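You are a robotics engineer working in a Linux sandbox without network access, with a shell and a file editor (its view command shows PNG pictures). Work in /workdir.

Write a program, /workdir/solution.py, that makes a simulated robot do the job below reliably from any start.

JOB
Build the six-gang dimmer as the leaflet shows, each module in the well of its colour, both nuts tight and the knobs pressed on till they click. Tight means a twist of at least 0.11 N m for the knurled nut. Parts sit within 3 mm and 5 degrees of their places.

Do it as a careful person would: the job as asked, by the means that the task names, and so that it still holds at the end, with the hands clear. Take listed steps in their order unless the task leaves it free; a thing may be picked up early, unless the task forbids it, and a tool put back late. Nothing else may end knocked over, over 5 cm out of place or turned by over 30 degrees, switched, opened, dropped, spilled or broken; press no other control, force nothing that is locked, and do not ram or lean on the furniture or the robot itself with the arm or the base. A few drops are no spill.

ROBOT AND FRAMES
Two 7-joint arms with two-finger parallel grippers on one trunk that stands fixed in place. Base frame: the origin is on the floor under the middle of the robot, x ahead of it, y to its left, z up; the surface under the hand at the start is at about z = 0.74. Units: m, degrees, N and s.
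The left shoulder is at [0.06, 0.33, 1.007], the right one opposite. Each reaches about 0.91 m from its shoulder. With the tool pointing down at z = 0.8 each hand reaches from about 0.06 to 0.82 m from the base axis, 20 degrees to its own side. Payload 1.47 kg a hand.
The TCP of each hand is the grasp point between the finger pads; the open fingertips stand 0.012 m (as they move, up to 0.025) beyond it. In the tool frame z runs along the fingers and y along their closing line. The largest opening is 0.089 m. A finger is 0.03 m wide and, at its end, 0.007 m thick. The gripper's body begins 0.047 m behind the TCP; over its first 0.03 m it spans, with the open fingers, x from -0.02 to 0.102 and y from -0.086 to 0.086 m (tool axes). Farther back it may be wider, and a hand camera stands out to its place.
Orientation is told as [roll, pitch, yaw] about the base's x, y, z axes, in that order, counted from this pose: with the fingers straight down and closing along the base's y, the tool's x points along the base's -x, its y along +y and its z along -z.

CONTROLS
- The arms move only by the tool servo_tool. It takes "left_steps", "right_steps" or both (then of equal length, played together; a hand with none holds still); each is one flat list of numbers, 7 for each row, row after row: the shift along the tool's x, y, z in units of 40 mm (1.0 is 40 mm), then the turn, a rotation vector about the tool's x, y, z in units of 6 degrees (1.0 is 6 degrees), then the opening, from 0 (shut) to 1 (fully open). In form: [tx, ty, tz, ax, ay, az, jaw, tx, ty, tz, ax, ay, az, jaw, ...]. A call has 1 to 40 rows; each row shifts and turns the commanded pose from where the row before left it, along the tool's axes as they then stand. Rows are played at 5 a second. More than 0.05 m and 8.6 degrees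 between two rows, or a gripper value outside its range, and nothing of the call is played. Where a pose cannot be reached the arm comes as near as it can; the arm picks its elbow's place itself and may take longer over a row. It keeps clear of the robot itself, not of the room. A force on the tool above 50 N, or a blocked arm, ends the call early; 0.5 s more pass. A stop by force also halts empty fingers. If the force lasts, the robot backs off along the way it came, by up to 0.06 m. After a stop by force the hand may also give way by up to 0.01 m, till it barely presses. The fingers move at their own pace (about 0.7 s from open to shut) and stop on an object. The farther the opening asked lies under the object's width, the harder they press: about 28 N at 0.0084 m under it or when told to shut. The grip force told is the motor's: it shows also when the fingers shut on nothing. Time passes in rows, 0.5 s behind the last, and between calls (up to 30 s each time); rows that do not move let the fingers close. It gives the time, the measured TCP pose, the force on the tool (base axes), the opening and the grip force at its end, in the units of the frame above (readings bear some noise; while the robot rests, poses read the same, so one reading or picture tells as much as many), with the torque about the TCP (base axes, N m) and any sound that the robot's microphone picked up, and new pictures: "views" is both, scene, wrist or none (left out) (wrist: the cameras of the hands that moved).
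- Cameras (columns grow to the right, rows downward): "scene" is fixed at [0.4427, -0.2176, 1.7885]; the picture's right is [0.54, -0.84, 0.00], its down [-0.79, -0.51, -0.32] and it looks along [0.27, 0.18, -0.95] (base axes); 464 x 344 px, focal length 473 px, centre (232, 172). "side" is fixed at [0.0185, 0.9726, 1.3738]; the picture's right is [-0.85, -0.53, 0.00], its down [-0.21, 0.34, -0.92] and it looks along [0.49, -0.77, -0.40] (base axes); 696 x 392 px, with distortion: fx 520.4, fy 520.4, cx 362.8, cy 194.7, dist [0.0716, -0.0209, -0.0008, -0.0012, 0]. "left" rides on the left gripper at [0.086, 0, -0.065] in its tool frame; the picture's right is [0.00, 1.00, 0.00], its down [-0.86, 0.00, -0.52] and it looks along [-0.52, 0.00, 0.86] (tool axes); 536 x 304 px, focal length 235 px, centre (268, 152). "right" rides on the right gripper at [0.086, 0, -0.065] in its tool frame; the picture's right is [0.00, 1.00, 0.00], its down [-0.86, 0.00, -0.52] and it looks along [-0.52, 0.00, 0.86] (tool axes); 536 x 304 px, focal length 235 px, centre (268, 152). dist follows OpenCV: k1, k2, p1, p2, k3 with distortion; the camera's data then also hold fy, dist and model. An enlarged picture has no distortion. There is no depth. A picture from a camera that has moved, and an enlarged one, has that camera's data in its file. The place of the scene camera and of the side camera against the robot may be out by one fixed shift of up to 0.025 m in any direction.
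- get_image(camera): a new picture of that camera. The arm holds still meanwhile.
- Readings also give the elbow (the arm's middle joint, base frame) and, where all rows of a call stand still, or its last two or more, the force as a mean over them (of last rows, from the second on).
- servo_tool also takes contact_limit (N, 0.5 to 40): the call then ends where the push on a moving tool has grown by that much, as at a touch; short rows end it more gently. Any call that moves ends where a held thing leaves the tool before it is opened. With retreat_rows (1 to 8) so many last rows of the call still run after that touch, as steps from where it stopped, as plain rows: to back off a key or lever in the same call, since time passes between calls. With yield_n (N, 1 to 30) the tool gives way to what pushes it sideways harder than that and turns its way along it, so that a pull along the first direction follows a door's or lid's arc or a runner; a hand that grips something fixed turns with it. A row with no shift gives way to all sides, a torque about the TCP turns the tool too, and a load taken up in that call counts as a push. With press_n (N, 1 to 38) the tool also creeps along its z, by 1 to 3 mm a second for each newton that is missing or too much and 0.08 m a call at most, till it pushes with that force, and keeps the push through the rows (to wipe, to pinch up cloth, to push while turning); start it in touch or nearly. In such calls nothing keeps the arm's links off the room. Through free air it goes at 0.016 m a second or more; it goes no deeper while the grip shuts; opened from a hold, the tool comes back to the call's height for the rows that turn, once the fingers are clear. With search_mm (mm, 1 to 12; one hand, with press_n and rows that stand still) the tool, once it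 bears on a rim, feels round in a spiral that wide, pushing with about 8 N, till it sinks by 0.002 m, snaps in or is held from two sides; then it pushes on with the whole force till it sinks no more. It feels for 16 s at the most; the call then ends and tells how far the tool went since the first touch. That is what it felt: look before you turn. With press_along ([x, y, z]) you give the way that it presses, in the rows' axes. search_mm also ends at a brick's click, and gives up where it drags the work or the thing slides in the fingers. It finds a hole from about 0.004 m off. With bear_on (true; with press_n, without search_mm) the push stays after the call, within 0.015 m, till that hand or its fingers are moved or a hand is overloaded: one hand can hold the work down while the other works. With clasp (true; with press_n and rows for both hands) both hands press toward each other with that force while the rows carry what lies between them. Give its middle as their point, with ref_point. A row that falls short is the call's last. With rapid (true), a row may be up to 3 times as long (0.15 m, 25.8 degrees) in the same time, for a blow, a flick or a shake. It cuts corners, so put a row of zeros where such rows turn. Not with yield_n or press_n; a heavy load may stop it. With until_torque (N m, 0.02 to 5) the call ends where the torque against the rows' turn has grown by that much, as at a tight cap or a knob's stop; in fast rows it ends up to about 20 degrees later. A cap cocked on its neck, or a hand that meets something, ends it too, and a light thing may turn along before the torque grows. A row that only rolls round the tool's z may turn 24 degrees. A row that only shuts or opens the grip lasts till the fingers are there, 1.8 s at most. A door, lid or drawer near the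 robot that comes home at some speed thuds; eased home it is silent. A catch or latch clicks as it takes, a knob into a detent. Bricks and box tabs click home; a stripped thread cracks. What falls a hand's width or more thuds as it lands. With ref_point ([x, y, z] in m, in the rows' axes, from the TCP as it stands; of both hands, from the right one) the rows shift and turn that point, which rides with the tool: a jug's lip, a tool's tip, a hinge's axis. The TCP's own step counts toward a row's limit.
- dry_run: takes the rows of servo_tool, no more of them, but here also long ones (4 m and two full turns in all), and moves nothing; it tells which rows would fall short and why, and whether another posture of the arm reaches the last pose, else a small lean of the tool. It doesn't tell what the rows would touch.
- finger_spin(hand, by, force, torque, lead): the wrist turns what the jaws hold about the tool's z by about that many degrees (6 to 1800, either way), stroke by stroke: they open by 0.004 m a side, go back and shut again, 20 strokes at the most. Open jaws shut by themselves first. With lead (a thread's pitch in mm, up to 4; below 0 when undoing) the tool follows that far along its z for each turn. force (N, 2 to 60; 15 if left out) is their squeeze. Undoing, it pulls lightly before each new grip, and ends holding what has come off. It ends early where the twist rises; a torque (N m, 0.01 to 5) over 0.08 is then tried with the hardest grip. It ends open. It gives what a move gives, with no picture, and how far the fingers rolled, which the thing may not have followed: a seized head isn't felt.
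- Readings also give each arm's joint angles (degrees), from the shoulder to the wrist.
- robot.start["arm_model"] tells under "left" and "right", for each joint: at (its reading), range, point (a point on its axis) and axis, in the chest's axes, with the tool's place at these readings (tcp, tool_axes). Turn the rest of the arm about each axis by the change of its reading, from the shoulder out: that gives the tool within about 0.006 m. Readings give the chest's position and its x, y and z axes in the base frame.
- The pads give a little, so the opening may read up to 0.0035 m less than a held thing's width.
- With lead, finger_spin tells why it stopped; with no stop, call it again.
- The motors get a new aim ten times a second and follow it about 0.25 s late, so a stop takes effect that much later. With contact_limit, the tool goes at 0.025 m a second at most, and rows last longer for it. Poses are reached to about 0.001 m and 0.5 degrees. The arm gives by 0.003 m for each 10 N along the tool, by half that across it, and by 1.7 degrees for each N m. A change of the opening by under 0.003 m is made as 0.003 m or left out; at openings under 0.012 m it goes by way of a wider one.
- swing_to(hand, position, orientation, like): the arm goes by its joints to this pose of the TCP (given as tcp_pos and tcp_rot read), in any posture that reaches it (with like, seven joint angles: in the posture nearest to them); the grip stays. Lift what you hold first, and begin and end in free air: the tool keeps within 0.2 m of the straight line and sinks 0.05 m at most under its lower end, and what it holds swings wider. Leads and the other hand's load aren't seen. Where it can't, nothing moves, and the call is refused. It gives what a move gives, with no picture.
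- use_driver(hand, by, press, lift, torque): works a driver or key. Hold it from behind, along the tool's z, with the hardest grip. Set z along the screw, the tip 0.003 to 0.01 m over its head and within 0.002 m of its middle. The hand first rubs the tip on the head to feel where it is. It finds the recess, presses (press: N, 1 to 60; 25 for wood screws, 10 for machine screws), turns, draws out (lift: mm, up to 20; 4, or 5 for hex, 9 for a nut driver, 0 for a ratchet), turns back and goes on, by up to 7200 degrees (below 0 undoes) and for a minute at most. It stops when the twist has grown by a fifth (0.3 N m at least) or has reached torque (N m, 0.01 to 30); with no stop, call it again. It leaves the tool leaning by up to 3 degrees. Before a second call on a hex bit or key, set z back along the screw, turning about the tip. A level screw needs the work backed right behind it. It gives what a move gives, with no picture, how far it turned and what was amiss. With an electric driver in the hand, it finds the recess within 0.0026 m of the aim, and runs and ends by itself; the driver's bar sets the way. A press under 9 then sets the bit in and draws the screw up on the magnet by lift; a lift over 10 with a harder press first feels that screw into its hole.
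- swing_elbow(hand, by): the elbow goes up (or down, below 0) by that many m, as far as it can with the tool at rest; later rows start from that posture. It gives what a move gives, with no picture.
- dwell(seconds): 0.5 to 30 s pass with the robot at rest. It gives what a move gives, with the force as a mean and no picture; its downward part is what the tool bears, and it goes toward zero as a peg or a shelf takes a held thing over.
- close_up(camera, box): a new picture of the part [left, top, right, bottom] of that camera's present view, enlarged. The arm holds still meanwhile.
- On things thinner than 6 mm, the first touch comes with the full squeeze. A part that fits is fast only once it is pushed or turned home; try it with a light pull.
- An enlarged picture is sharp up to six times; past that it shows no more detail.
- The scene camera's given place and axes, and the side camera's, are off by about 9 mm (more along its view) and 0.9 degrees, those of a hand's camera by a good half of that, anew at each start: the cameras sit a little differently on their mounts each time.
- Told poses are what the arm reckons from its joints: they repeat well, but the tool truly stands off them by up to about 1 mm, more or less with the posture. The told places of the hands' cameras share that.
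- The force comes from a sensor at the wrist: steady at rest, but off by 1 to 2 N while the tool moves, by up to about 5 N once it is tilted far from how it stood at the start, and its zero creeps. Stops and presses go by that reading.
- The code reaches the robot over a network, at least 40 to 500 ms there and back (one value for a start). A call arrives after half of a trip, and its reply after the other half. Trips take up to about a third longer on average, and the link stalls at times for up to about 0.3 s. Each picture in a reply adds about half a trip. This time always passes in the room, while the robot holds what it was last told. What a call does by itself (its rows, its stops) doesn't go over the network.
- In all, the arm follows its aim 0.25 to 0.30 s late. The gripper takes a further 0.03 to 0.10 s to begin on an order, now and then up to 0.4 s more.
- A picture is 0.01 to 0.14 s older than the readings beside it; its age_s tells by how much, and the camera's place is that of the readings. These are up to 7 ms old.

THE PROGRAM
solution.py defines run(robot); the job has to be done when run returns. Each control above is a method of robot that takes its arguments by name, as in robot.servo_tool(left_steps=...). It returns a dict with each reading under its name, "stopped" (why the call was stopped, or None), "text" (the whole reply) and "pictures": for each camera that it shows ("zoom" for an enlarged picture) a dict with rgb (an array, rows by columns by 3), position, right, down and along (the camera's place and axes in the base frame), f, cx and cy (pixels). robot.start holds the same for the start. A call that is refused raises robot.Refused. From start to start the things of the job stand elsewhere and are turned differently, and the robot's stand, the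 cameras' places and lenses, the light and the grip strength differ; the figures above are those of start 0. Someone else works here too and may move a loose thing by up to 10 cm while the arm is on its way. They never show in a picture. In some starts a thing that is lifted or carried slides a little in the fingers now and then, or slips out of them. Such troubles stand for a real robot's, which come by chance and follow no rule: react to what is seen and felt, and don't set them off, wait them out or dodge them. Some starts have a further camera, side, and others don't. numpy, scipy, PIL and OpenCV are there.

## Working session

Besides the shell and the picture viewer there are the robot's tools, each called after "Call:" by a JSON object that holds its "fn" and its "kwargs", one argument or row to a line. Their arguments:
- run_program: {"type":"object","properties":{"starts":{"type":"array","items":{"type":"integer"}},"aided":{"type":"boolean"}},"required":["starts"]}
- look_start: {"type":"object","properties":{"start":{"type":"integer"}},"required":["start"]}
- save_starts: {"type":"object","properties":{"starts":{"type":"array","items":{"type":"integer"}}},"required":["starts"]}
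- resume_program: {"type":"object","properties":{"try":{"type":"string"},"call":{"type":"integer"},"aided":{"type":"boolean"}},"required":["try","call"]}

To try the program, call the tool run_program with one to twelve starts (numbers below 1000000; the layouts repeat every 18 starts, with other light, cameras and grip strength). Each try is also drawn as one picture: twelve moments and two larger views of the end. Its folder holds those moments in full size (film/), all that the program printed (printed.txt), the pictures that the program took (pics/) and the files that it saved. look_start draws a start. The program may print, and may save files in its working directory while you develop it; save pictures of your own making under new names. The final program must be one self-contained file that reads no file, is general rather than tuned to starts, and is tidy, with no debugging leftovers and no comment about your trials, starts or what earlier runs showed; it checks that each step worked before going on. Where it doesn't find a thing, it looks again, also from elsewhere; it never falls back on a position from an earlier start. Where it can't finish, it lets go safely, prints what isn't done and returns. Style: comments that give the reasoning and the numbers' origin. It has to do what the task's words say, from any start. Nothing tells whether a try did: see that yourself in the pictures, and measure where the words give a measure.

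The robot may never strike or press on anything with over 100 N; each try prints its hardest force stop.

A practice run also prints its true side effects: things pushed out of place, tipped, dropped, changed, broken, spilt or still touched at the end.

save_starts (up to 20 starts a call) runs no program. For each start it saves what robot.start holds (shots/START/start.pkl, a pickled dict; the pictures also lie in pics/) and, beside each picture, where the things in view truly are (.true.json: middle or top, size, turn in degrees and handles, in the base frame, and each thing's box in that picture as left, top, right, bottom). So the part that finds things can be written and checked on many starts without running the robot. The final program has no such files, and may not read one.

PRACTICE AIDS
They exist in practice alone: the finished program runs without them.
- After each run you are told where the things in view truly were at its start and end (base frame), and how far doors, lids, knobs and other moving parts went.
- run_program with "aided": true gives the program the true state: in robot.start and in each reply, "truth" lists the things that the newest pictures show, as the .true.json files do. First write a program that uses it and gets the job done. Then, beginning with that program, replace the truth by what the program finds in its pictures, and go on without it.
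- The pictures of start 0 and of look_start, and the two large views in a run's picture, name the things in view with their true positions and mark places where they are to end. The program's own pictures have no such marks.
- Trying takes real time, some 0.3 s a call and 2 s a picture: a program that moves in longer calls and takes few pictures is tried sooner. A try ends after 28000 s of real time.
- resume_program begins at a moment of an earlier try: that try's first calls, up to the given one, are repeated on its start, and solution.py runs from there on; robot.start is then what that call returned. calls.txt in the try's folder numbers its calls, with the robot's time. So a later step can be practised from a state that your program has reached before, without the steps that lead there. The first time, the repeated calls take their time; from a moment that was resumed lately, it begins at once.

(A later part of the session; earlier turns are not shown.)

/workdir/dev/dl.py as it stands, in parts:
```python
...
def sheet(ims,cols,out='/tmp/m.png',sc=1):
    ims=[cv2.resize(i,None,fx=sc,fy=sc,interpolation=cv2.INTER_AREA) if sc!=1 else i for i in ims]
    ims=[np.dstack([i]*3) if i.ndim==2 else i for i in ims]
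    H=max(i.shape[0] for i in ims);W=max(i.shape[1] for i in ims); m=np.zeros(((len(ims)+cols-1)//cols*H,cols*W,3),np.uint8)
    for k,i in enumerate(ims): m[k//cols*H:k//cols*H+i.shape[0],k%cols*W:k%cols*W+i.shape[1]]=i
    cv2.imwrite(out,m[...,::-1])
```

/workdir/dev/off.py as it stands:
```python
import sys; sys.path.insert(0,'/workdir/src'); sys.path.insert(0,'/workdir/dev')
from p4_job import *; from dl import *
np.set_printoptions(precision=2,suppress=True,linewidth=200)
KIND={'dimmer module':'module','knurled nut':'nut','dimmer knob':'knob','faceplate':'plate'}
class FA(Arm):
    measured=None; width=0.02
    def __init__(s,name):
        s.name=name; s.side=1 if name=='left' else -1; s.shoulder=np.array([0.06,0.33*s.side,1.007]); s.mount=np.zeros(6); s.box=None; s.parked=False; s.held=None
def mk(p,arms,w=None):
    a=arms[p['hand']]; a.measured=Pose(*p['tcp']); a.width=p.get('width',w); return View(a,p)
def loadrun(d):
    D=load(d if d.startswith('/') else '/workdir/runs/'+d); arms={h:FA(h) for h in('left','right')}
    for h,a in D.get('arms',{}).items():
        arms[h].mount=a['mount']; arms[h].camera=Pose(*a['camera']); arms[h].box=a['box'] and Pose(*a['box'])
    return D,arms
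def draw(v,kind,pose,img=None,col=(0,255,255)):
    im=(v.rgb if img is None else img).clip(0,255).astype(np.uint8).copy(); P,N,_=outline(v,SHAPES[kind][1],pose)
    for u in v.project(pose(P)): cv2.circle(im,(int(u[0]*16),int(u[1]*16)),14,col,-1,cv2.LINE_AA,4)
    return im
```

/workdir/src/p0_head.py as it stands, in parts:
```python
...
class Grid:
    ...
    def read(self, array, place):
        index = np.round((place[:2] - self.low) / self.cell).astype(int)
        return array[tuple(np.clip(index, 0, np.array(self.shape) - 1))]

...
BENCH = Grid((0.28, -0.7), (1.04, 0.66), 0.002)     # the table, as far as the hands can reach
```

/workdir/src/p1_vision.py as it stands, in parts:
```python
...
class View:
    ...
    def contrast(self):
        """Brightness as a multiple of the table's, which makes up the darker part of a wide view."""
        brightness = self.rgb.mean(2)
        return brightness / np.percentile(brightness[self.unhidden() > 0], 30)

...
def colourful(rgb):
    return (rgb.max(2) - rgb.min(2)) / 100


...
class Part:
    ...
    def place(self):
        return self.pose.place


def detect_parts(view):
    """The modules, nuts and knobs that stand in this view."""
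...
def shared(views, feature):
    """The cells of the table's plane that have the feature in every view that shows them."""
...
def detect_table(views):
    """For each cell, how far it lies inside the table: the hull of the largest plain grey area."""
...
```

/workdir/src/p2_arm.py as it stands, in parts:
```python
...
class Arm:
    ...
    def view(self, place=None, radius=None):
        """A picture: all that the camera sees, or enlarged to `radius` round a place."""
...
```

Call:
{"fn": "run_program", "kwargs": {
  "starts": [100,101,102,103,104,105,106,107,108,109]
}}

```text
start 100: the program ran to its end; ended at 719 s after 345 calls; force stops 0; side effects: none; picture: runs/028_start100/film.png
truly, at the start (base frame, m): dimmer module middle [0.725, -0.074, 0.762], turned 95.0 degrees; dimmer module middle [0.856, -0.359, 0.762], turned -133.0 degrees; dimmer module middle [0.793, -0.253, 0.762], turned 136.0 degrees; dimmer module middle [0.598, -0.136, 0.762], turned -169.0 degrees; dimmer module middle [0.614, -0.258, 0.762], turned -41.0 degrees; dimmer module middle [0.471, 0.054, 0.762], turned -151.0 degrees; faceplate middle [0.579, 0.204, 0.775], turned -64.0 degrees; knurled nut middle [0.485, -0.054, 0.747], turned -70.0 degrees; knurled nut middle [0.42, -0.094, 0.747], turned -20.0 degrees; dimmer knob middle [0.51, -0.103, 0.748], turned 148.0 degrees; dimmer knob middle [0.73, -0.286, 0.748], turned -6.0 degrees; dimmer knob middle [0.71, -0.404, 0.748], turned 84.0 degrees; dimmer knob middle [0.661, -0.1, 0.748], turned -91.0 degrees; dimmer knob middle [0.795, 0.056, 0.748], turned -89.0 degrees; dimmer knob middle [0.732, 0.094, 0.748], turned 65.0 degrees; plate rest middle [0.579, 0.204, 0.758], turned -64.0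 degrees
truly, at the end (base frame, m): dimmer module middle [0.64, -0.015, 0.766], turned 90.0 degrees; dimmer module middle [0.569, -0.126, 0.753], turned -64.0 degrees; dimmer module middle [0.64, 0.056, 0.766], turned -90.0 degrees; dimmer module middle [0.58, -0.015, 0.766], turned -89.0 degrees; dimmer module middle [0.58, 0.021, 0.766], turned 90.0 degrees; dimmer module middle [0.58, 0.056, 0.766], turned -90.0 degrees; faceplate middle [0.579, 0.204, 0.775], turned -64.0 degrees; knurled nut middle [0.485, -0.054, 0.747], turned -70.0 degrees; knurled nut middle [0.42, -0.094, 0.747], turned -20.0 degrees; dimmer knob middle [0.51, -0.103, 0.748], turned 148.0 degrees; dimmer knob middle [0.73, -0.286, 0.748], turned -6.0 degrees; dimmer knob middle [0.71, -0.404, 0.748], turned 84.0 degrees; dimmer knob middle [0.661, -0.1, 0.748], turned -91.0 degrees; dimmer knob middle [0.795, 0.056, 0.748], turned -89.0 degrees; dimmer knob middle [0.732, 0.094, 0.748], turned 65.0 degrees; plate rest middle [0.579, 0.204, 0.758], turned -64.0 degrees
348 s: the part slipped out of the fingers
409 s: there is no module at [ 0.57 -0.1 ]
412 s: no part that is needed can be taken
491 s: there is no module at [ 0.56 -0.11]
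494 s: no part that is needed can be taken
559 s: there is no module at [ 0.56 -0.11]
562 s: no part that is needed can be taken
629 s: there is no module at [ 0.57 -0.1 ]
632 s: no part that is needed can be taken
710 s: there is no module at [ 0.56 -0.11]
Not fitted: green module, nut, nut, knob, knob, knob, knob, knob, knob, faceplate
t=719 cpu=34 pics=140

start 101: the program ran to its end; ended at 4 s after 2 calls; force stops 0; side effects: none; picture: runs/028_start101/film.png
truly, at the start (base frame, m): dimmer module middle [0.549, 0.029, 0.762], turned -61.0 degrees; dimmer module middle [0.641, -0.296, 0.762], turned 103.0 degrees; dimmer module middle [0.708, -0.179, 0.762], turned 97.0 degrees; dimmer module middle [0.713, -0.511, 0.762], turned -12.0 degrees; dimmer module middle [0.746, -0.27, 0.762], turned -32.0 degrees; dimmer module middle [0.728, 0.103, 0.762], turned 134.0 degrees; faceplate middle [0.529, 0.19, 0.775], turned -75.0 degrees; knurled nut middle [0.678, -0.235, 0.747], turned -136.0 degrees; knurled nut middle [0.629, -0.451, 0.747], turned 101.0 degrees; dimmer knob middle [0.818, -0.183, 0.748], turned 44.0 degrees; dimmer knob middle [0.625, -0.212, 0.748], turned 49.0 degrees; dimmer knob middle [0.794, -0.113, 0.748], turned -114.0 degrees; dimmer knob middle [0.702, -0.118, 0.748], turned -32.0 degrees; dimmer knob middle [0.656, 0.202, 0.748], turned -90.0 degrees; dimmer knob middle [0.631, 0.145, 0.748], turned -153.0 degrees; plate rest middle [0.529, 0.19, 0.758], turned -75.0 degrees
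truly, at the end (base frame, m): dimmer module middle [0.549, 0.029, 0.762], turned -61.0 degrees; dimmer module middle [0.641, -0.296, 0.762], turned 103.0 degrees; dimmer module middle [0.708, -0.179, 0.762], turned 97.0 degrees; dimmer module middle [0.713, -0.511, 0.762], turned -12.0 degrees; dimmer module middle [0.746, -0.27, 0.762], turned -32.0 degrees; dimmer module middle [0.728, 0.103, 0.762], turned 134.0 degrees; faceplate middle [0.529, 0.19, 0.775], turned -75.0 degrees; knurled nut middle [0.678, -0.235, 0.747], turned -136.0 degrees; knurled nut middle [0.629, -0.451, 0.747], turned 101.0 degrees; dimmer knob middle [0.818, -0.183, 0.748], turned 44.0 degrees; dimmer knob middle [0.625, -0.212, 0.748], turned 49.0 degrees; dimmer knob middle [0.794, -0.113, 0.748], turned -114.0 degrees; dimmer knob middle [0.702, -0.118, 0.748], turned -32.0 degrees; dimmer knob middle [0.656, 0.202, 0.748], turned -90.0 degrees; dimmer knob middle [0.631, 0.145, 0.748], turned -153.0 degrees; plate rest middle [0.529, 0.19, 0.758], turned -75.0 degrees
ot["refused"])
Refused: 1.0011261261261262 is not a number from 0 to 1

The above exception was the direct cause of the following exception:

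Traceback (most recent call last):
  File "solution.py", line 1409, in run
    job = Job(robot); main(job)
                      ~~~~^^^^^
  File "solution.py", line 1405, in main
    def main(job): job.build()
                   ~~~~~~~~~^^
  File "solution.py", line 1324, in build
    self.park(arm)
    ~~~~~~~~~^^^^^
  File "solution.py", line 1403, in park
    return _park(self, arm)
  File "solution.py", line 1355, in g
    try: return f(*a, **k)
                ~^^^^^^^^^
  File "solution.py", line 934, in park
    arm.move(arm.within_reach(Pose(arm.aim.place - (max(0, arm.aim.place[0] - 0.6), 0, 0), arm.aim.axes).raised(0.08)))
    ~~~~~~~~^^^^^^^^^^^^^^^^^^^^^^^^^^^^^^^^^^^^^^^^^^^^^^^^^^^^^^^^^^^^^^^^^^^^^^^^^^^^^^^^^^^^^^^^^^^^^^^^^^^^^^^^^^^
  File "solution.py", line 607, in move
    stopped = self.play(self.route([self.aim, *(() if attempt else via), target], step) + [target] * 3)
  File "solution.py", line 587, in play
    stopped = self.link.call("servo_tool", **steps, **options)["stopped"]
              ~~~~~~~~~~~~~~^^^^^^^^^^^^^^^^^^^^^^^^^^^^^^^^^^
  File "solution.py", line 1366, in call
    r = _call(self, control, **k)
  File "solution.py", line 484, in call
    raise Setback(f"{control} was refused: {refusal}") from refusal
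<run_path>.Setback: servo_tool was refused: 1.0011261261261262 is not a number from 0 to 1

t=4 cpu=0 pics=2

start 102: the program ran to its end; ended at 971 s after 383 calls; force stops 0; side effects: none; picture: runs/028_start102/film.png
truly, at the start (base frame, m): dimmer module middle [0.513, -0.053, 0.762], turned 95.0 degrees; dimmer module middle [0.581, -0.339, 0.762], turned 16.0 degrees; dimmer module middle [0.63, -0.168, 0.762], turned 159.0 degrees; dimmer module middle [0.823, -0.183, 0.762], turned 178.0 degrees; dimmer module middle [0.633, -0.451, 0.762], turned 88.0 degrees; dimmer module middle [0.804, -0.086, 0.762], turned -134.0 degrees; faceplate middle [0.546, 0.191, 0.775], turned -78.0 degrees; knurled nut middle [0.76, -0.457, 0.747], turned -147.0 degrees; knurled nut middle [0.544, -0.097, 0.747], turned -147.0 degrees; dimmer knob middle [0.543, 0.044, 0.748], turned 104.0 degrees; dimmer knob middle [0.735, -0.193, 0.748], turned -87.0 degrees; dimmer knob middle [0.528, -0.381, 0.748], turned -6.0 degrees; dimmer knob middle [0.668, 0.134, 0.748], turned -104.0 degrees; dimmer knob middle [0.798, 0.206, 0.748], turned -58.0 degrees; dimmer knob middle [0.756, 0.154, 0.748], turned -139.0 degrees; plate rest middle [0.546, 0.191, 0.758], turned -78.0 degrees
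truly, at the end (base frame, m): dimmer module middle [0.63, 0.006, 0.766], turned 90.0 degrees; dimmer module middle [0.63, -0.029, 0.766], turned 90.0 degrees; dimmer module middle [0.63, -0.065, 0.766], turned -90.0 degrees; dimmer module middle [0.69, 0.006, 0.766], turned -90.0 degrees; dimmer module middle [0.69, -0.03, 0.766], turned -90.0 degrees; dimmer module middle [0.69, -0.065, 0.766], turned -90.0 degrees; faceplate middle [0.66, -0.03, 0.773], turned -90.0 degrees; knurled nut middle [0.66, -0.091, 0.783], turned -59.0 degrees; knurled nut middle [0.66, 0.031, 0.783], turned 123.0 degrees; dimmer knob middle [0.63, -0.065, 0.786], turned 179.0 degrees; dimmer knob middle [0.63, 0.006, 0.786], turned -13.0 degrees; dimmer knob middle [0.63, -0.029, 0.786], turned 84.0 degrees; dimmer knob middle [0.69, 0.006, 0.786], turned -45.0 degrees; dimmer knob middle [0.69, -0.065, 0.786], turned -133.0 degrees; dimmer knob middle [0.69, -0.03, 0.786], turned 147.0 degrees; plate rest middle [0.546, 0.191, 0.758], turned -78.0 degrees
The dimmer is built.
t=971 cpu=24 pics=91

start 103: the program ran to its end; ended at 642 s after 376 calls; force stops 0; side effects: none; picture: runs/028_start103/film.png
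truly, at the start (base frame, m): dimmer module middle [0.68, -0.184, 0.762], turned 147.0 degrees; dimmer module middle [0.573, -0.081, 0.762], turned -152.0 degrees; dimmer module middle [0.819, -0.196, 0.762], turned -123.0 degrees; dimmer module middle [0.61, -0.305, 0.762], turned -115.0 degrees; dimmer module middle [0.738, 0.087, 0.762], turned -25.0 degrees; dimmer module middle [0.435, 0.065, 0.762], turned 165.0 degrees; faceplate middle [0.502, 0.341, 0.775], turned -115.0 degrees; knurled nut middle [0.69, 0.001, 0.747], turned -40.0 degrees; knurled nut middle [0.638, -0.005, 0.747], turned 82.0 degrees; dimmer knob middle [0.719, 0.2, 0.748], turned -59.0 degrees; dimmer knob middle [0.469, -0.104, 0.748], turned -14.0 degrees; dimmer knob middle [0.727, -0.053, 0.748], turned 22.0 degrees; dimmer knob middle [0.516, 0.174, 0.748], turned -14.0 degrees; dimmer knob middle [0.703, 0.357, 0.748], turned -53.0 degrees; dimmer knob middle [0.789, 0.438, 0.748], turned -8.0 degrees; plate rest middle [0.502, 0.341, 0.758], turned -115.0 degrees
truly, at the end (base frame, m): dimmer module middle [0.58, 0.156, 0.766], turned -90.0 degrees; dimmer module middle [0.58, 0.121, 0.766], turned -90.0 degrees; dimmer module middle [0.64, 0.156, 0.766], turned -90.0 degrees; dimmer module middle [0.58, 0.085, 0.766], turned -90.0 degrees; dimmer module middle [0.742, 0.006, 0.759], turned 33.0 degrees; dimmer module middle [0.64, 0.085, 0.766], turned 90.0 degrees; faceplate middle [0.502, 0.341, 0.775], turned -115.0 degrees; knurled nut middle [0.69, 0.001, 0.747], turned -40.0 degrees; knurled nut middle [0.638, -0.005, 0.747], turned 82.0 degrees; dimmer knob middle [0.719, 0.2, 0.748], turned -59.0 degrees; dimmer knob middle [0.469, -0.104, 0.748], turned -14.0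 degrees; dimmer knob middle [0.727, -0.053, 0.748], turned 22.0 degrees; dimmer knob middle [0.516, 0.174, 0.748], turned -14.0 degrees; dimmer knob middle [0.703, 0.357, 0.748], turned -53.0 degrees; dimmer knob middle [0.789, 0.438, 0.748], turned -8.0 degrees; plate rest middle [0.502, 0.341, 0.758], turned -115.0 degrees
237 s: the part slipped out of the fingers
318 s: the part slipped out of the fingers
379 s: there is no module at [ 0.75 -0.01]
407 s: no part that is needed can be taken
459 s: no part that is needed can be taken
514 s: there is no module at [ 0.75 -0.01]
515 s: no part that is needed can be taken
581 s: there is no module at [ 0.75 -0.  ]
583 s: no part that is needed can be taken
633 s: no part that is needed can be taken
Not fitted: green module, nut, nut, knob, knob, knob, knob, knob, knob, faceplate
t=642 cpu=35 pics=159

start 104: the program ran to its end; ended at 1106 s after 441 calls; force stops 0; side effects: none; picture: runs/028_start104/film.png
truly, at the start (base frame, m): dimmer module middle [0.454, -0.212, 0.762], turned 48.0 degrees; dimmer module middle [0.599, -0.106, 0.762], turned -94.0 degrees; dimmer module middle [0.533, -0.009, 0.762], turned -130.0 degrees; dimmer module middle [0.43, 0.135, 0.762], turned 23.0 degrees; dimmer module middle [0.815, -0.332, 0.762], turned -102.0 degrees; dimmer module middle [0.66, -0.069, 0.762], turned 54.0 degrees; faceplate middle [0.569, 0.336, 0.775], turned -97.0 degrees; knurled nut middle [0.626, 0.247, 0.747], turned -96.0 degrees; knurled nut middle [0.661, 0.305, 0.747], turned -20.0 degrees; dimmer knob middle [0.687, -0.271, 0.748], turned 153.0 degrees; dimmer knob middle [0.597, -0.208, 0.748], turned -42.0 degrees; dimmer knob middle [0.733, -0.095, 0.748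], turned 117.0 degrees; dimmer knob middle [0.597, -0.033, 0.748], turned -126.0 degrees; dimmer knob middle [0.717, 0.085, 0.748], turned 158.0 degrees; dimmer knob middle [0.846, 0.422, 0.748], turned -64.0 degrees; plate rest middle [0.569, 0.336, 0.758], turned -97.0 degrees
truly, at the end (base frame, m): dimmer module middle [0.64, 0.084, 0.766], turned 90.0 degrees; dimmer module middle [0.58, 0.12, 0.766], turned -90.0 degrees; dimmer module middle [0.58, 0.084, 0.766], turned -90.0 degrees; dimmer module middle [0.64, 0.156, 0.766], turned -90.0 degrees; dimmer module middle [0.64, 0.12, 0.766], turned -90.0 degrees; dimmer module middle [0.58, 0.156, 0.766], turned 90.0 degrees; faceplate middle [0.61, 0.12, 0.773], turned 90.0 degrees; knurled nut middle [0.61, 0.181, 0.783], turned 175.0 degrees; dimmer knob middle [0.64, 0.156, 0.786], turned -118.0 degrees; dimmer knob middle [0.58, 0.12, 0.786], turned 32.0 degrees; dimmer knob middle [0.58, 0.156, 0.786], turned -169.0 degrees; dimmer knob middle [0.58, 0.084, 0.786], turned 170.0 degrees; dimmer knob middle [0.64, 0.084, 0.786], turned 68.0 degrees; dimmer knob middle [0.64, 0.12, 0.786], turned -153.0 degrees; plate rest middle [0.569, 0.336, 0.758], turned -97.0 degrees
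373 s: the fingers did not find the nut
1010 s: no part that is needed can be taken
The dimmer is built.
t=1106 cpu=26 pics=114

start 105: the program ran to its end; ended at 1088 s after 413 calls; force stops 0; side effects: none; picture: runs/028_start105/film.png
truly, at the start (base frame, m): dimmer module middle [0.697, -0.203, 0.762], turned -73.0 degrees; dimmer module middle [0.559, -0.353, 0.762], turned 97.0 degrees; dimmer module middle [0.772, 0.08, 0.762], turned -29.0 degrees; dimmer module middle [0.606, -0.104, 0.762], turned 155.0 degrees; dimmer module middle [0.498, -0.127, 0.762], turned -80.0 degrees; dimmer module middle [0.567, -0.176, 0.762], turned 113.0 degrees; faceplate middle [0.547, 0.302, 0.775], turned -115.0 degrees; knurled nut middle [0.773, 0.162, 0.747], turned 88.0 degrees; knurled nut middle [0.758, -0.214, 0.747], turned 99.0 degrees; dimmer knob middle [0.729, -0.146, 0.748], turned -26.0 degrees; dimmer knob middle [0.749, -0.09, 0.748], turned 7.0 degrees; dimmer knob middle [0.651, -0.26, 0.748], turned -127.0 degrees; dimmer knob middle [0.483, 0.051, 0.748], turned 51.0 degrees; dimmer knob middle [0.779, 0.242, 0.748], turned 58.0 degrees; dimmer knob middle [0.848, 0.404, 0.748], turned 110.0 degrees; plate rest middle [0.547, 0.302, 0.758], turned -115.0 degrees
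truly, at the end (base frame, m): dimmer module middle [0.58, 0.056, 0.766], turned -90.0 degrees; dimmer module middle [0.64, 0.02, 0.766], turned -90.0 degrees; dimmer module middle [0.58, -0.015, 0.766], turned -90.0 degrees; dimmer module middle [0.64, 0.055, 0.766], turned -90.0 degrees; dimmer module middle [0.58, 0.021, 0.766], turned -90.0 degrees; dimmer module middle [0.64, -0.015, 0.766], turned 90.0 degrees; faceplate middle [0.61, 0.02, 0.773], turned -91.0 degrees; knurled nut middle [0.61, -0.041, 0.783], turned -7.0 degrees; knurled nut middle [0.61, 0.081, 0.783], turned 152.0 degrees; dimmer knob middle [0.58, 0.021, 0.786], turned 49.0 degrees; dimmer knob middle [0.64, 0.055, 0.786], turned 82.0 degrees; dimmer knob middle [0.58, 0.056, 0.786], turned -37.0 degrees; dimmer knob middle [0.58, -0.015, 0.786], turned -24.0 degrees; dimmer knob middle [0.64, -0.015, 0.786], turned -31.0 degrees; dimmer knob middle [0.64, 0.02, 0.786], turned 20.0 degrees; plate rest middle [0.547, 0.302, 0.758], turned -115.0 degrees
200 s: there is no module at [ 0.7 -0.2]
The dimmer is built.
t=1088 cpu=25 pics=102

start 106: the program ran to its end; ended at 0 s after 1 calls; force stops 0; side effects: none; picture: runs/028_start106/film.png
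truly, at the start (base frame, m): dimmer module middle [0.732, -0.16, 0.762], turned -107.0 degrees; dimmer module middle [0.527, -0.574, 0.762], turned -110.0 degrees; dimmer module middle [0.771, -0.316, 0.762], turned -108.0 degrees; dimmer module middle [0.824, -0.259, 0.762], turned -5.0 degrees; dimmer module middle [0.625, -0.398, 0.762], turned -159.0 degrees; dimmer module middle [0.67, -0.283, 0.762], turned 171.0 degrees; faceplate middle [0.668, 0.171, 0.775], turned -115.0 degrees; knurled nut middle [0.62, -0.214, 0.747], turned 97.0 degrees; knurled nut middle [0.631, -0.452, 0.747], turned 109.0 degrees; dimmer knob middle [0.765, -0.059, 0.748], turned 130.0 degrees; dimmer knob middle [0.483, -0.296, 0.748], turned -89.0 degrees; dimmer knob middle [0.723, -0.538, 0.748], turned -59.0 degrees; dimmer knob middle [0.538, -0.197, 0.748], turned -162.0 degrees; dimmer knob middle [0.742, 0.023, 0.748], turned -73.0 degrees; dimmer knob middle [0.462, 0.012, 0.748], turned 91.0 degrees; plate rest middle [0.668, 0.171, 0.758], turned -115.0 degrees
truly, at the end (base frame, m): dimmer module middle [0.732, -0.16, 0.762], turned -107.0 degrees; dimmer module middle [0.527, -0.574, 0.762], turned -110.0 degrees; dimmer module middle [0.771, -0.316, 0.762], turned -108.0 degrees; dimmer module middle [0.824, -0.259, 0.762], turned -5.0 degrees; dimmer module middle [0.625, -0.398, 0.762], turned -159.0 degrees; dimmer module middle [0.67, -0.283, 0.762], turned 171.0 degrees; faceplate middle [0.668, 0.171, 0.775], turned -115.0 degrees; knurled nut middle [0.62, -0.214, 0.747], turned 97.0 degrees; knurled nut middle [0.631, -0.452, 0.747], turned 109.0 degrees; dimmer knob middle [0.765, -0.059, 0.748], turned 130.0 degrees; dimmer knob middle [0.483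, -0.296, 0.748], turned -89.0 degrees; dimmer knob middle [0.723, -0.538, 0.748], turned -59.0 degrees; dimmer knob middle [0.538, -0.197, 0.748], turned -162.0 degrees; dimmer knob middle [0.742, 0.023, 0.748], turned -73.0 degrees; dimmer knob middle [0.462, 0.012, 0.748], turned 91.0 degrees; plate rest middle [0.668, 0.171, 0.758], turned -115.0 degrees
ot["refused"])
Refused: 1.0011261261261262 is not a number from 0 to 1

The above exception was the direct cause of the following exception:

Traceback (most recent call last):
  File "solution.py", line 1409, in run
    job = Job(robot); main(job)
                      ~~~~^^^^^
  File "solution.py", line 1405, in main
    def main(job): job.build()
                   ~~~~~~~~~^^
  File "solution.py", line 1324, in build
    self.park(arm)
    ~~~~~~~~~^^^^^
  File "solution.py", line 1403, in park
    return _park(self, arm)
  File "solution.py", line 1355, in g
    try: return f(*a, **k)
                ~^^^^^^^^^
  File "solution.py", line 934, in park
    arm.move(arm.within_reach(Pose(arm.aim.place - (max(0, arm.aim.place[0] - 0.6), 0, 0), arm.aim.axes).raised(0.08)))
    ~~~~~~~~^^^^^^^^^^^^^^^^^^^^^^^^^^^^^^^^^^^^^^^^^^^^^^^^^^^^^^^^^^^^^^^^^^^^^^^^^^^^^^^^^^^^^^^^^^^^^^^^^^^^^^^^^^^
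  File "solution.py", line 607, in move
    stopped = self.play(self.route([self.aim, *(() if attempt else via), target], step) + [target] * 3)
  File "solution.py", line 587, in play
    stopped = self.link.call("servo_tool", **steps, **options)["stopped"]
              ~~~~~~~~~~~~~~^^^^^^^^^^^^^^^^^^^^^^^^^^^^^^^^^^
  File "solution.py", line 1366, in call
    r = _call(self, control, **k)
  File "solution.py", line 484, in call
    raise Setback(f"{control} was refused: {refusal}") from refusal
<run_path>.Setback: servo_tool was refused: 1.0011261261261262 is not a number from 0 to 1

t=0 cpu=0 pics=2

start 107: the program ran to its end; ended at 844 s after 410 calls; force stops 0; side effects: none; picture: runs/028_start107/film.png
truly, at the start (base frame, m): dimmer module middle [0.463, -0.185, 0.762], turned 79.0 degrees; dimmer module middle [0.647, -0.282, 0.762], turned 146.0 degrees; dimmer module middle [0.842, -0.079, 0.762], turned 116.0 degrees; dimmer module middle [0.583, -0.359, 0.762], turned 112.0 degrees; dimmer module middle [0.446, 0.149, 0.762], turned -29.0 degrees; dimmer module middle [0.444, 0.024, 0.762], turned -29.0 degrees; faceplate middle [0.596, 0.353, 0.775], turned -119.0 degrees; knurled nut middle [0.452, 0.234, 0.747], turned 119.0 degrees; knurled nut middle [0.739, 0.129, 0.747], turned -172.0 degrees; dimmer knob middle [0.637, -0.218, 0.748], turned 2.0 degrees; dimmer knob middle [0.693, -0.03, 0.748], turned -117.0 degrees; dimmer knob middle [0.53, -0.144, 0.748], turned 8.0 degrees; dimmer knob middle [0.818, 0.039, 0.748], turned 159.0 degrees; dimmer knob middle [0.756, 0.226, 0.748], turned -133.0 degrees; dimmer knob middle [0.712, 0.415, 0.748], turned -160.0 degrees
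truly, at the end (base frame, m): dimmer module middle [0.463, -0.185, 0.762], turned 79.0 degrees; dimmer module middle [0.64, 0.121, 0.766], turned -90.0 degrees; dimmer module middle [0.58, 0.085, 0.766], turned -90.0 degrees; dimmer module middle [0.583, -0.359, 0.762], turned 112.0 degrees; dimmer module middle [0.58, 0.12, 0.766], turned -90.0 degrees; dimmer module middle [0.64, 0.085, 0.766], turned -90.0 degrees; faceplate middle [0.596, 0.353, 0.775], turned -119.0 degrees; knurled nut middle [0.452, 0.234, 0.747], turned 119.0 degrees; knurled nut middle [0.739, 0.129, 0.747], turned -172.0 degrees; dimmer knob middle [0.637, -0.218, 0.748], turned 2.0 degrees; dimmer knob middle [0.693, -0.03, 0.748], turned -117.0 degrees; dimmer knob middle [0.53, -0.144, 0.748], turned 8.0 degrees; dimmer knob middle [0.818, 0.039, 0.748], turned 159.0 degrees; dimmer knob middle [0.756, 0.226, 0.748], turned -133.0 degrees; dimmer knob middle [0.712, 0.415, 0.748], turned -160.0 degrees; plate rest middle [0.596, 0.353, 0.758], turned -119.0 degrees
198 s: there is no module at [ 0.65 -0.28]
303 s: no part that is needed can be taken
365 s: no part that is needed can be taken
431 s: no part that is needed can be taken
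500 s: no part that is needed can be taken
563 s: no part that is needed can be taken
633 s: no part that is needed can be taken
704 s: no part that is needed can be taken
766 s: no part that is needed can be taken
833 s: no part that is needed can be taken
Not fitted: red module, blue module, nut, nut, knob, knob, knob, knob, knob, knob, faceplate
t=844 cpu=40 pics=189

start 108: the program ran to its end; ended at 937 s after 374 calls; force stops 0; side effects: none; picture: runs/028_start108/film.png
truly, at the start (base frame, m): dimmer module middle [0.696, -0.157, 0.762], turned -91.0 degrees; dimmer module middle [0.746, -0.217, 0.762], turned 164.0 degrees; dimmer module middle [0.762, -0.135, 0.762], turned -15.0 degrees; dimmer module middle [0.652, -0.234, 0.762], turned 109.0 degrees; dimmer module middle [0.711, -0.409, 0.762], turned -151.0 degrees; dimmer module middle [0.499, 0.111, 0.762], turned 8.0 degrees; faceplate middle [0.71, 0.166, 0.775], turned -115.0 degrees; knurled nut middle [0.582, -0.107, 0.747], turned -75.0 degrees; knurled nut middle [0.457, 0.05, 0.747], turned 106.0 degrees; dimmer knob middle [0.591, -0.269, 0.748], turned -36.0 degrees; dimmer knob middle [0.793, 0.038, 0.748], turned -28.0 degrees; dimmer knob middle [0.5, -0.156, 0.748], turned 20.0 degrees; dimmer knob middle [0.721, 0.291, 0.748], turned -48.0 degrees; dimmer knob middle [0.815, 0.353, 0.748], turned 112.0 degrees; dimmer knob middle [0.551, 0.213, 0.748], turned 53.0 degrees; plate rest middle [0.71, 0.166, 0.758], turned -115.0 degrees
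truly, at the end (base frame, m): dimmer module middle [0.58, 0.056, 0.766], turned -90.0 degrees; dimmer module middle [0.64, 0.02, 0.766], turned -90.0 degrees; dimmer module middle [0.64, 0.055, 0.766], turned 90.0 degrees; dimmer module middle [0.58, -0.016, 0.766], turned -90.0 degrees; dimmer module middle [0.58, 0.02, 0.766], turned -90.0 degrees; dimmer module middle [0.64, -0.016, 0.766], turned -90.0 degrees; faceplate middle [0.61, 0.02, 0.773], turned -90.0 degrees; knurled nut middle [0.61, -0.041, 0.783], turned -59.0 degrees; knurled nut middle [0.61, 0.081, 0.783], turned 135.0 degrees; dimmer knob middle [0.58, 0.056, 0.786], turned 54.0 degrees; dimmer knob middle [0.64, 0.055, 0.786], turned -103.0 degrees; dimmer knob middle [0.58, 0.02, 0.786], turned 96.0 degrees; dimmer knob middle [0.64, -0.016, 0.786], turned -153.0 degrees; dimmer knob middle [0.64, 0.02, 0.786], turned 22.0 degrees; dimmer knob middle [0.58, -0.016, 0.786], turned -23.0 degrees
The dimmer is built.
t=937 cpu=24 pics=91

start 109: the program ran to its end; ended at 1180 s after 427 calls; force stops 0; side effects: none; picture: runs/028_start109/film.png
truly, at the start (base frame, m): dimmer module middle [0.518, -0.312, 0.762], turned 103.0 degrees; dimmer module middle [0.725, -0.051, 0.762], turned 79.0 degrees; dimmer module middle [0.669, -0.164, 0.762], turned 145.0 degrees; dimmer module middle [0.812, -0.079, 0.762], turned -91.0 degrees; dimmer module middle [0.711, -0.235, 0.762], turned 97.0 degrees; dimmer module middle [0.478, 0.079, 0.762], turned -177.0 degrees; faceplate middle [0.621, 0.306, 0.775], turned -105.0 degrees; knurled nut middle [0.819, 0.173, 0.747], turned 39.0 degrees; knurled nut middle [0.621, -0.367, 0.747], turned -163.0 degrees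; dimmer knob middle [0.543, -0.094, 0.748], turned 176.0 degrees; dimmer knob middle [0.451, -0.228, 0.748], turned -4.0 degrees; dimmer knob middle [0.752, -0.178, 0.748], turned -98.0 degrees; dimmer knob middle [0.73, 0.13, 0.748], turned 92.0 degrees; dimmer knob middle [0.553, 0.159, 0.748], turned -101.0 degrees; dimmer knob middle [0.717, 0.228, 0.748], turned 75.0 degrees; plate rest middle [0.621, 0.306, 0.758], turned -105.0 degrees
truly, at the end (base frame, m): dimmer module middle [0.58, 0.055, 0.766], turned -90.0 degrees; dimmer module middle [0.64, 0.02, 0.766], turned 90.0 degrees; dimmer module middle [0.58, -0.016, 0.766], turned -90.0 degrees; dimmer module middle [0.64, 0.056, 0.766], turned -90.0 degrees; dimmer module middle [0.58, 0.02, 0.766], turned 90.0 degrees; dimmer module middle [0.64, -0.016, 0.766], turned 90.0 degrees; faceplate middle [0.61, 0.02, 0.773], turned 90.0 degrees; knurled nut middle [0.61, -0.041, 0.783], turned -71.0 degrees; knurled nut middle [0.61, 0.081, 0.783], turned -88.0 degrees; dimmer knob middle [0.58, 0.055, 0.786], turned 174.0 degrees; dimmer knob middle [0.58, -0.016, 0.786], turned -35.0 degrees; dimmer knob middle [0.64, 0.056, 0.786], turned -24.0 degrees; dimmer knob middle [0.64, 0.02, 0.786], turned 16.0 degrees; dimmer knob middle [0.64, -0.016, 0.786], turned -177.0 degrees; dimmer knob middle [0.58, 0.02, 0.786], turned -1.0 degrees; plate rest middle [0.621, 0.306, 0.758], turned -105.0 degrees
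650 s: the fingers did not find the nut
656 s: there is no nut at [0.82 0.17]
The dimmer is built.
t=1179 cpu=25 pics=102
```

```bash
cd /workdir; grep -E "PARTS|PLAN|MOUNT|SETBACK" runs/028_start107/log.txt | cut -c1-420 | head -24; grep -E "PARTS|PLAN|SETBACK" runs/028_start104/log.txt | cut -c1-300 | tail -12
```

```text
  84.0 learn_bench/calibrate MOUNT [1.4, -0.5, -11.0] [-0.35, -0.06, -0.35] box [611.1, 120.9, 743.5] 90.07 rms 0.11 7
 120.7 learn_bench/calibrate MOUNT [0.2, 0.2, 7.0] [-0.71, 0.22, 0.12] box [611.2, 120.7, 744.1] 90.03 rms 0.14 7
 120.7 handle PARTS [('mb', 446.0, 26.0), ('n', 456.0, 235.0), ('mg', 447.0, 151.0), ('k', 532.0, -144.0), ('mr', 843.0, -78.0), ('n', 739.0, 129.0), ('k', 696.0, -28.0), ('k', 714.0, 416.0), ('k', 758.0, 228.0), ('k', 818.0, 40.0), ('mg', 648.0, -281.0), ('k', 636.0, -216.0)]
 120.7 handle PLAN left module green [447.5, 151.5] lean 0 w 0.038 facing 332 cost 0.7 clear 36.9 [0.0, 30.0] 180
 129.7 handle PLAN left module green [446.7, 149.8] lean 0 w 0.038 facing 331 cost 3.7 clear 38.5 [0.0, 30.0] 180
 157.9 handle PARTS [('mb', 446.0, 26.0), ('n', 456.0, 235.0), ('k', 532.0, -144.0), ('mr', 843.0, -78.0), ('n', 739.0, 129.0), ('k', 696.0, -28.0), ('k', 714.0, 416.0), ('k', 758.0, 228.0), ('k', 818.0, 40.0), ('mg', 648.0, -281.0), ('k', 636.0, -216.0)]
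 157.9 handle PLAN left module blue [445.7, 25.6] lean 0 w 0.038 facing 332 cost 0.8 clear 57.8 [-35.6, -30.0] 180
 161.8 handle PLAN left module blue [445.2, 24.2] lean 0 w 0.038 facing 331 cost 3.8 clear 57.8 [-35.6, -30.0] 180
 189.4 handle PARTS [('n', 456.0, 235.0), ('k', 532.0, -144.0), ('mr', 843.0, -78.0), ('n', 739.0, 129.0), ('k', 696.0, -28.0), ('k', 714.0, 416.0), ('k', 758.0, 228.0), ('k', 818.0, 40.0), ('mg', 648.0, -281.0), ('k', 636.0, -216.0)]
 189.4 handle PLAN right module green [648.0, -280.7] lean 20 w 0.038 facing 324 cost 2.4 clear 27.2 [0.0, -30.0] 0
 198.3 handle/inspect SETBACK there is no module at [ 0.65 -0.28]
 201.5 handle PARTS [('n', 456.0, 235.0), ('k', 532.0, -144.0), ('mr', 843.0, -78.0), ('n', 739.0, 129.0), ('k', 696.0, -28.0), ('k', 714.0, 416.0), ('k', 758.0, 228.0), ('k', 818.0, 40.0), ('k', 638.0, -218.0), ('mg', 647.0, -377.0)]
 201.5 handle PLAN right module green [647.2, -376.9] lean 20 w 0.038 facing 324 cost 1.8 clear 96.2 [0.0, -30.0] 0
 203.6 handle PLAN right module green [646.4, -376.8] lean 20 w 0.038 facing 325 cost 4.8 clear 95.6 [0.0, -30.0] 0
 233.8 handle PARTS [('n', 456.0, 235.0), ('k', 532.0, -144.0), ('mr', 843.0, -78.0), ('n', 739.0, 129.0), ('k', 696.0, -28.0), ('k', 714.0, 416.0), ('k', 758.0, 228.0), ('k', 818.0, 40.0), ('k', 638.0, -218.0)]
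 233.8 handle PLAN right module red [842.7, -77.7] lean 35 w 0.027 facing 386 cost 5.8 clear 22.1 None None
 237.9 handle PLAN right module red [842.3, -78.5] lean 35 w 0.027 facing 386 cost 8.8 clear 22.3 None None
 265.4 handle PARTS [('n', 456.0, 235.0), ('k', 532.0, -144.0), ('n', 739.0, 129.0), ('k', 696.0, -28.0), ('k', 714.0, 416.0), ('k', 758.0, 228.0), ('k', 818.0, 40.0), ('k', 638.0, -218.0), ('mr', 660.0, -120.0)]
 265.4 handle PLAN right module red [660.0, -120.0] lean 0 w 0.038 facing 297 cost 1.3 clear 51.2 [-35.6, 30.0] 0
 269.6 handle PLAN right module red [662.3, -120.0] lean 0 w 0.038 facing 297 cost 4.3 clear 50.9 [-35.6, 30.0] 0
 303.1 handle PARTS [('n', 456.0, 235.0), ('k', 532.0, -144.0), ('n', 739.0, 129.0), ('k', 696.0, -28.0), ('k', 714.0, 416.0), ('k', 758.0, 228.0), ('k', 818.0, 40.0), ('k', 638.0, -218.0)]
 303.1 handle SETBACK no part that is needed can be taken
 365.0 handle PARTS [('n', 741.0, 129.0), ('k', 694.0, -30.0), ('k', 712.0, 416.0), ('k', 758.0, 226.0), ('k', 820.0, 40.0), ('n', 457.0, 238.0), ('k', 532.0, -144.0), ('k', 638.0, -218.0)]
 365.0 handle SETBACK no part that is needed can be taken
 901.7 handle PLAN right knob None [733.2, -94.8] lean 10 w 0.024 facing 15 cost 4.0 clear 8.2 [35.6, 30.0] 0
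 931.6 handle PARTS [('n', 660.0, 306.0), ('k', 846.0, 422.0), ('k', 718.0, 86.0)]
 931.6 handle PLAN left knob None [718.0, 86.0] lean 10 w 0.024 facing 0 cost 1.9 clear 7.7 [-35.6, -30.0] 180
 942.5 handle PLAN left knob None [716.7, 85.8] lean 0 w 0.024 facing 0 cost 4.6 clear 6.9 [-35.6, -30.0] 180
 973.9 handle PARTS [('n', 660.0, 306.0), ('k', 846.0, 422.0)]
 973.9 handle PLAN left knob None [846.0, 422.0] lean 20 w 0.024 facing 0 cost 3.0 clear 88.8 [0.0, -30.0] 180
 979.3 handle PLAN left knob None [846.0, 421.9] lean 20 w 0.024 facing 0 cost 6.0 clear 88.7 [0.0, -30.0] 180
1009.9 handle PARTS [('n', 660.0, 306.0)]
1009.9 handle SETBACK no part that is needed can be taken
1053.7 handle PARTS [('k', 686.0, -272.0)]
1053.7 handle PLAN right knob None [686.0, -272.0] lean 20 w 0.024 facing 0 cost 2.8 clear 86.5 [35.6, -30.0] 0
1057.7 handle PLAN right knob None [687.3, -270.6] lean 20 w 0.024 facing 0 cost 5.8 clear 85.3 [35.6, -30.0] 0
```

View /workdir/runs/028_start107/film.png

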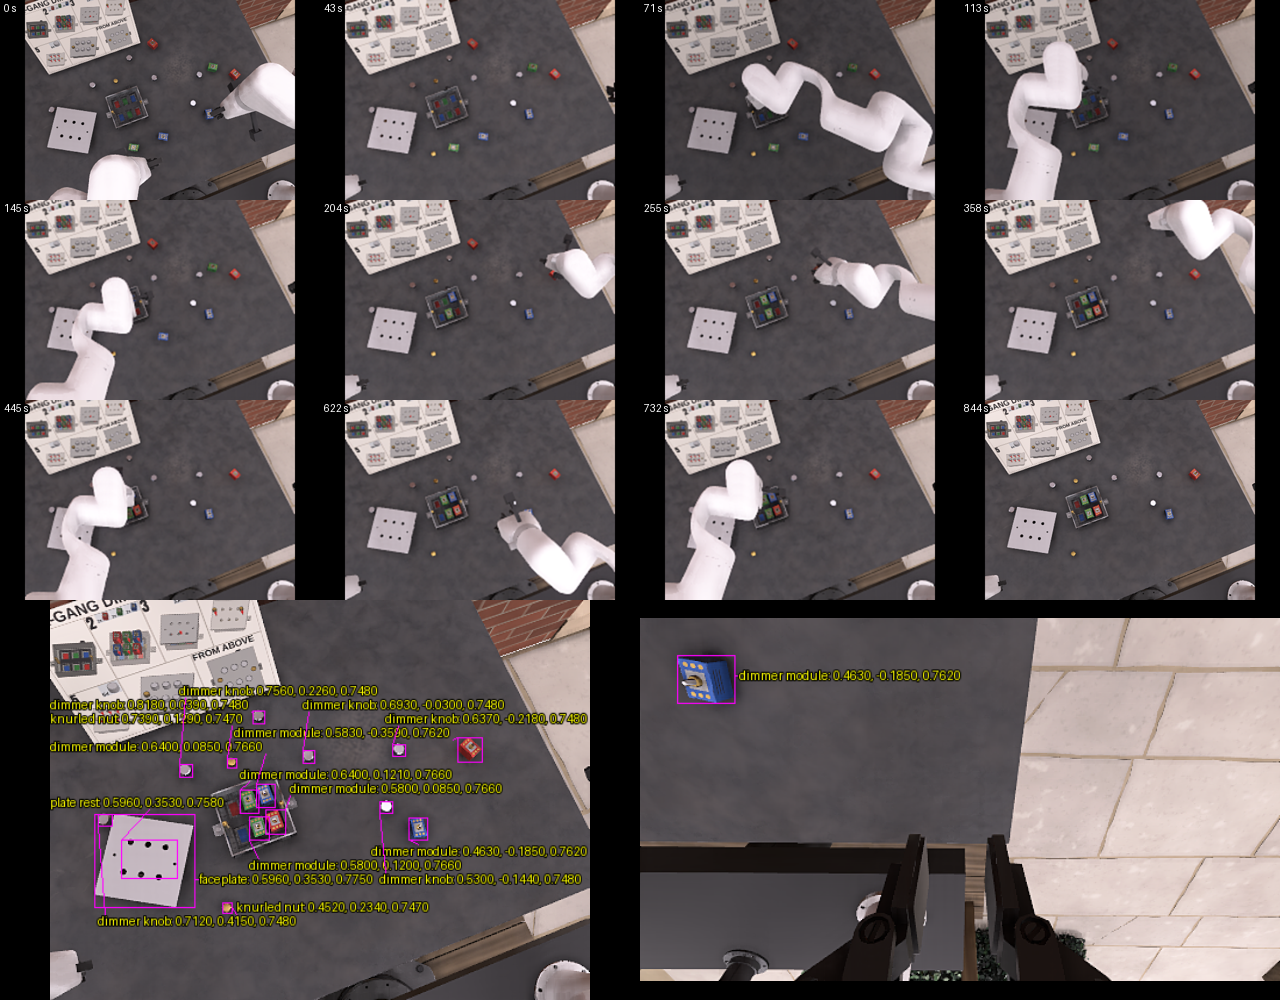

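```bash
cd /workdir/dev; cat dl.py; cat > t12.py <<'E'
from off import *
D,arms=loadrun(sys.argv[1]); P=D['pics']
V=[mk(p,arms) for p in P if 'survey' in p['tag']][:8]
T=detect_table(V); ims=[]
for v in V:
    print([(p.kind[0]+(p.colour or ' ')[0],np.round(p.place[:2]*1000).tolist(),round(p.slant,1),round(float(BENCH.read(T,p.place)),3)) for p in detect_parts(v)])
    ims.append(np.uint8(v.rgb))
bare = shared(V, lambda view: (abs(view.contrast() - 1) < 0.45) & (colourful(view.rgb) < 0.2))
m=np.dstack([bare*200,(T>0)*200,bare*0]).astype(np.uint8)[::-1,::-1]; ims.append(cv2.resize(m,(536,304)))
sheet(ims,3,sc=0.8)
E
python t12.py 028_start107
```

```text
import pickle,cv2,numpy as np,glob,sys
def load(d):
    D=pickle.load(open(d+'/data.pkl','rb'))
    for p in D['pics']: p['rgb']=cv2.imdecode(p['png'],1)[...,::-1].copy()
    return D
def sheet(ims,cols,out='/tmp/m.png',sc=1):
    ims=[cv2.resize(i,None,fx=sc,fy=sc,interpolation=cv2.INTER_AREA) if sc!=1 else i for i in ims]
    ims=[np.dstack([i]*3) if i.ndim==2 else i for i in ims]
    H=max(i.shape[0] for i in ims);W=max(i.shape[1] for i in ims); m=np.zeros(((len(ims)+cols-1)//cols*H,cols*W,3),np.uint8)
    for k,i in enumerate(ims): m[k//cols*H:k//cols*H+i.shape[0],k%cols*W:k%cols*W+i.shape[1]]=i
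    cv2.imwrite(out,m[...,::-1])
[('mb', [446.0, 26.0], np.float64(0.4), 0.008), ('mb', [465.0, -184.0], np.float64(0.9), 0.0), ('n ', [456.0, 236.0], np.float64(0.2), 0.106), ('n ', [618.0, 184.0], np.float64(0.5), 0.23), ('k ', [450.0, 150.0], np.float64(0.0), 0.064), ('k ', [532.0, -142.0], np.float64(0.9), 0.015), ('k ', [604.0, 200.0], np.float64(0.5), 0.225), ('k ', [638.0, -216.0], np.float64(1.2), 0.08)]
[('mr', [843.0, -78.0], np.float64(0.6), 0.163), ('n ', [739.0, 129.0], np.float64(0.1), 0.264), ('k ', [640.0, -216.0], np.float64(1.0), 0.082), ('k ', [696.0, -28.0], np.float64(0.5), 0.212), ('k ', [714.0, 416.0], np.float64(0.9), 0.284), ('k ', [758.0, 228.0], np.float64(0.3), 0.244), ('k ', [820.0, 40.0], np.float64(0.3), 0.184)]
[('n ', [600.0, 34.0], np.float64(1.1), 0.151), ('n ', [741.0, 129.0], np.float64(0.8), 0.264), ('k ', [758.0, 228.0], np.float64(0.5), 0.244), ('k ', [820.0, 42.0], np.float64(1.0), 0.184)]
[('mg', [447.0, 151.0], np.float64(0.8), 0.063), ('n ', [456.0, 235.0], np.float64(0.5), 0.106), ('k ', [606.0, 210.0], np.float64(0.7), 0.23)]
[('mr', [584.0, -357.0], np.float64(0.7), 0.0), ('mg', [446.0, 149.0], np.float64(0.8), 0.06), ('mg', [648.0, -281.0], np.float64(0.6), 0.063), ('mb', [445.0, 24.0], np.float64(0.5), 0.006), ('n ', [453.0, 235.0], np.float64(1.0), 0.102), ('n ', [611.0, 187.0], np.float64(1.0), 0.226), ('n ', [622.0, 208.0], np.float64(1.1), 0.244), ('k ', [532.0, -144.0], np.float64(0.2), 0.014), ('k ', [636.0, -216.0], np.float64(0.5), 0.079)]
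[('mr', [585.0, -358.0], np.float64(0.8), 0.0), ('mr', [843.0, -78.0], np.float64(0.2), 0.165), ('n ', [598.0, 204.0], np.float64(1.0), 0.221), ('n ', [739.0, 130.0], np.float64(0.7), 0.264), ('k ', [756.0, 226.0], np.float64(0.9), 0.246), ('k ', [818.0, 40.0], np.float64(0.5), 0.186)]
[('mr', [842.0, -78.0], np.float64(0.9), 0.165), ('k ', [694.0, -30.0], np.float64(1.0), 0.209), ('k ', [884.0, -8.0], np.float64(1.1), 0.122)]
[('mr', [585.0, -358.0], np.float64(0.4), 0.0), ('mg', [647.0, -280.0], np.float64(0.7), 0.063), ('mb', [464.0, -185.0], np.float64(0.6), 0.0), ('k ', [530.0, -144.0], np.float64(0.8), 0.013), ('k ', [638.0, -218.0], np.float64(0.7), 0.08)]
```

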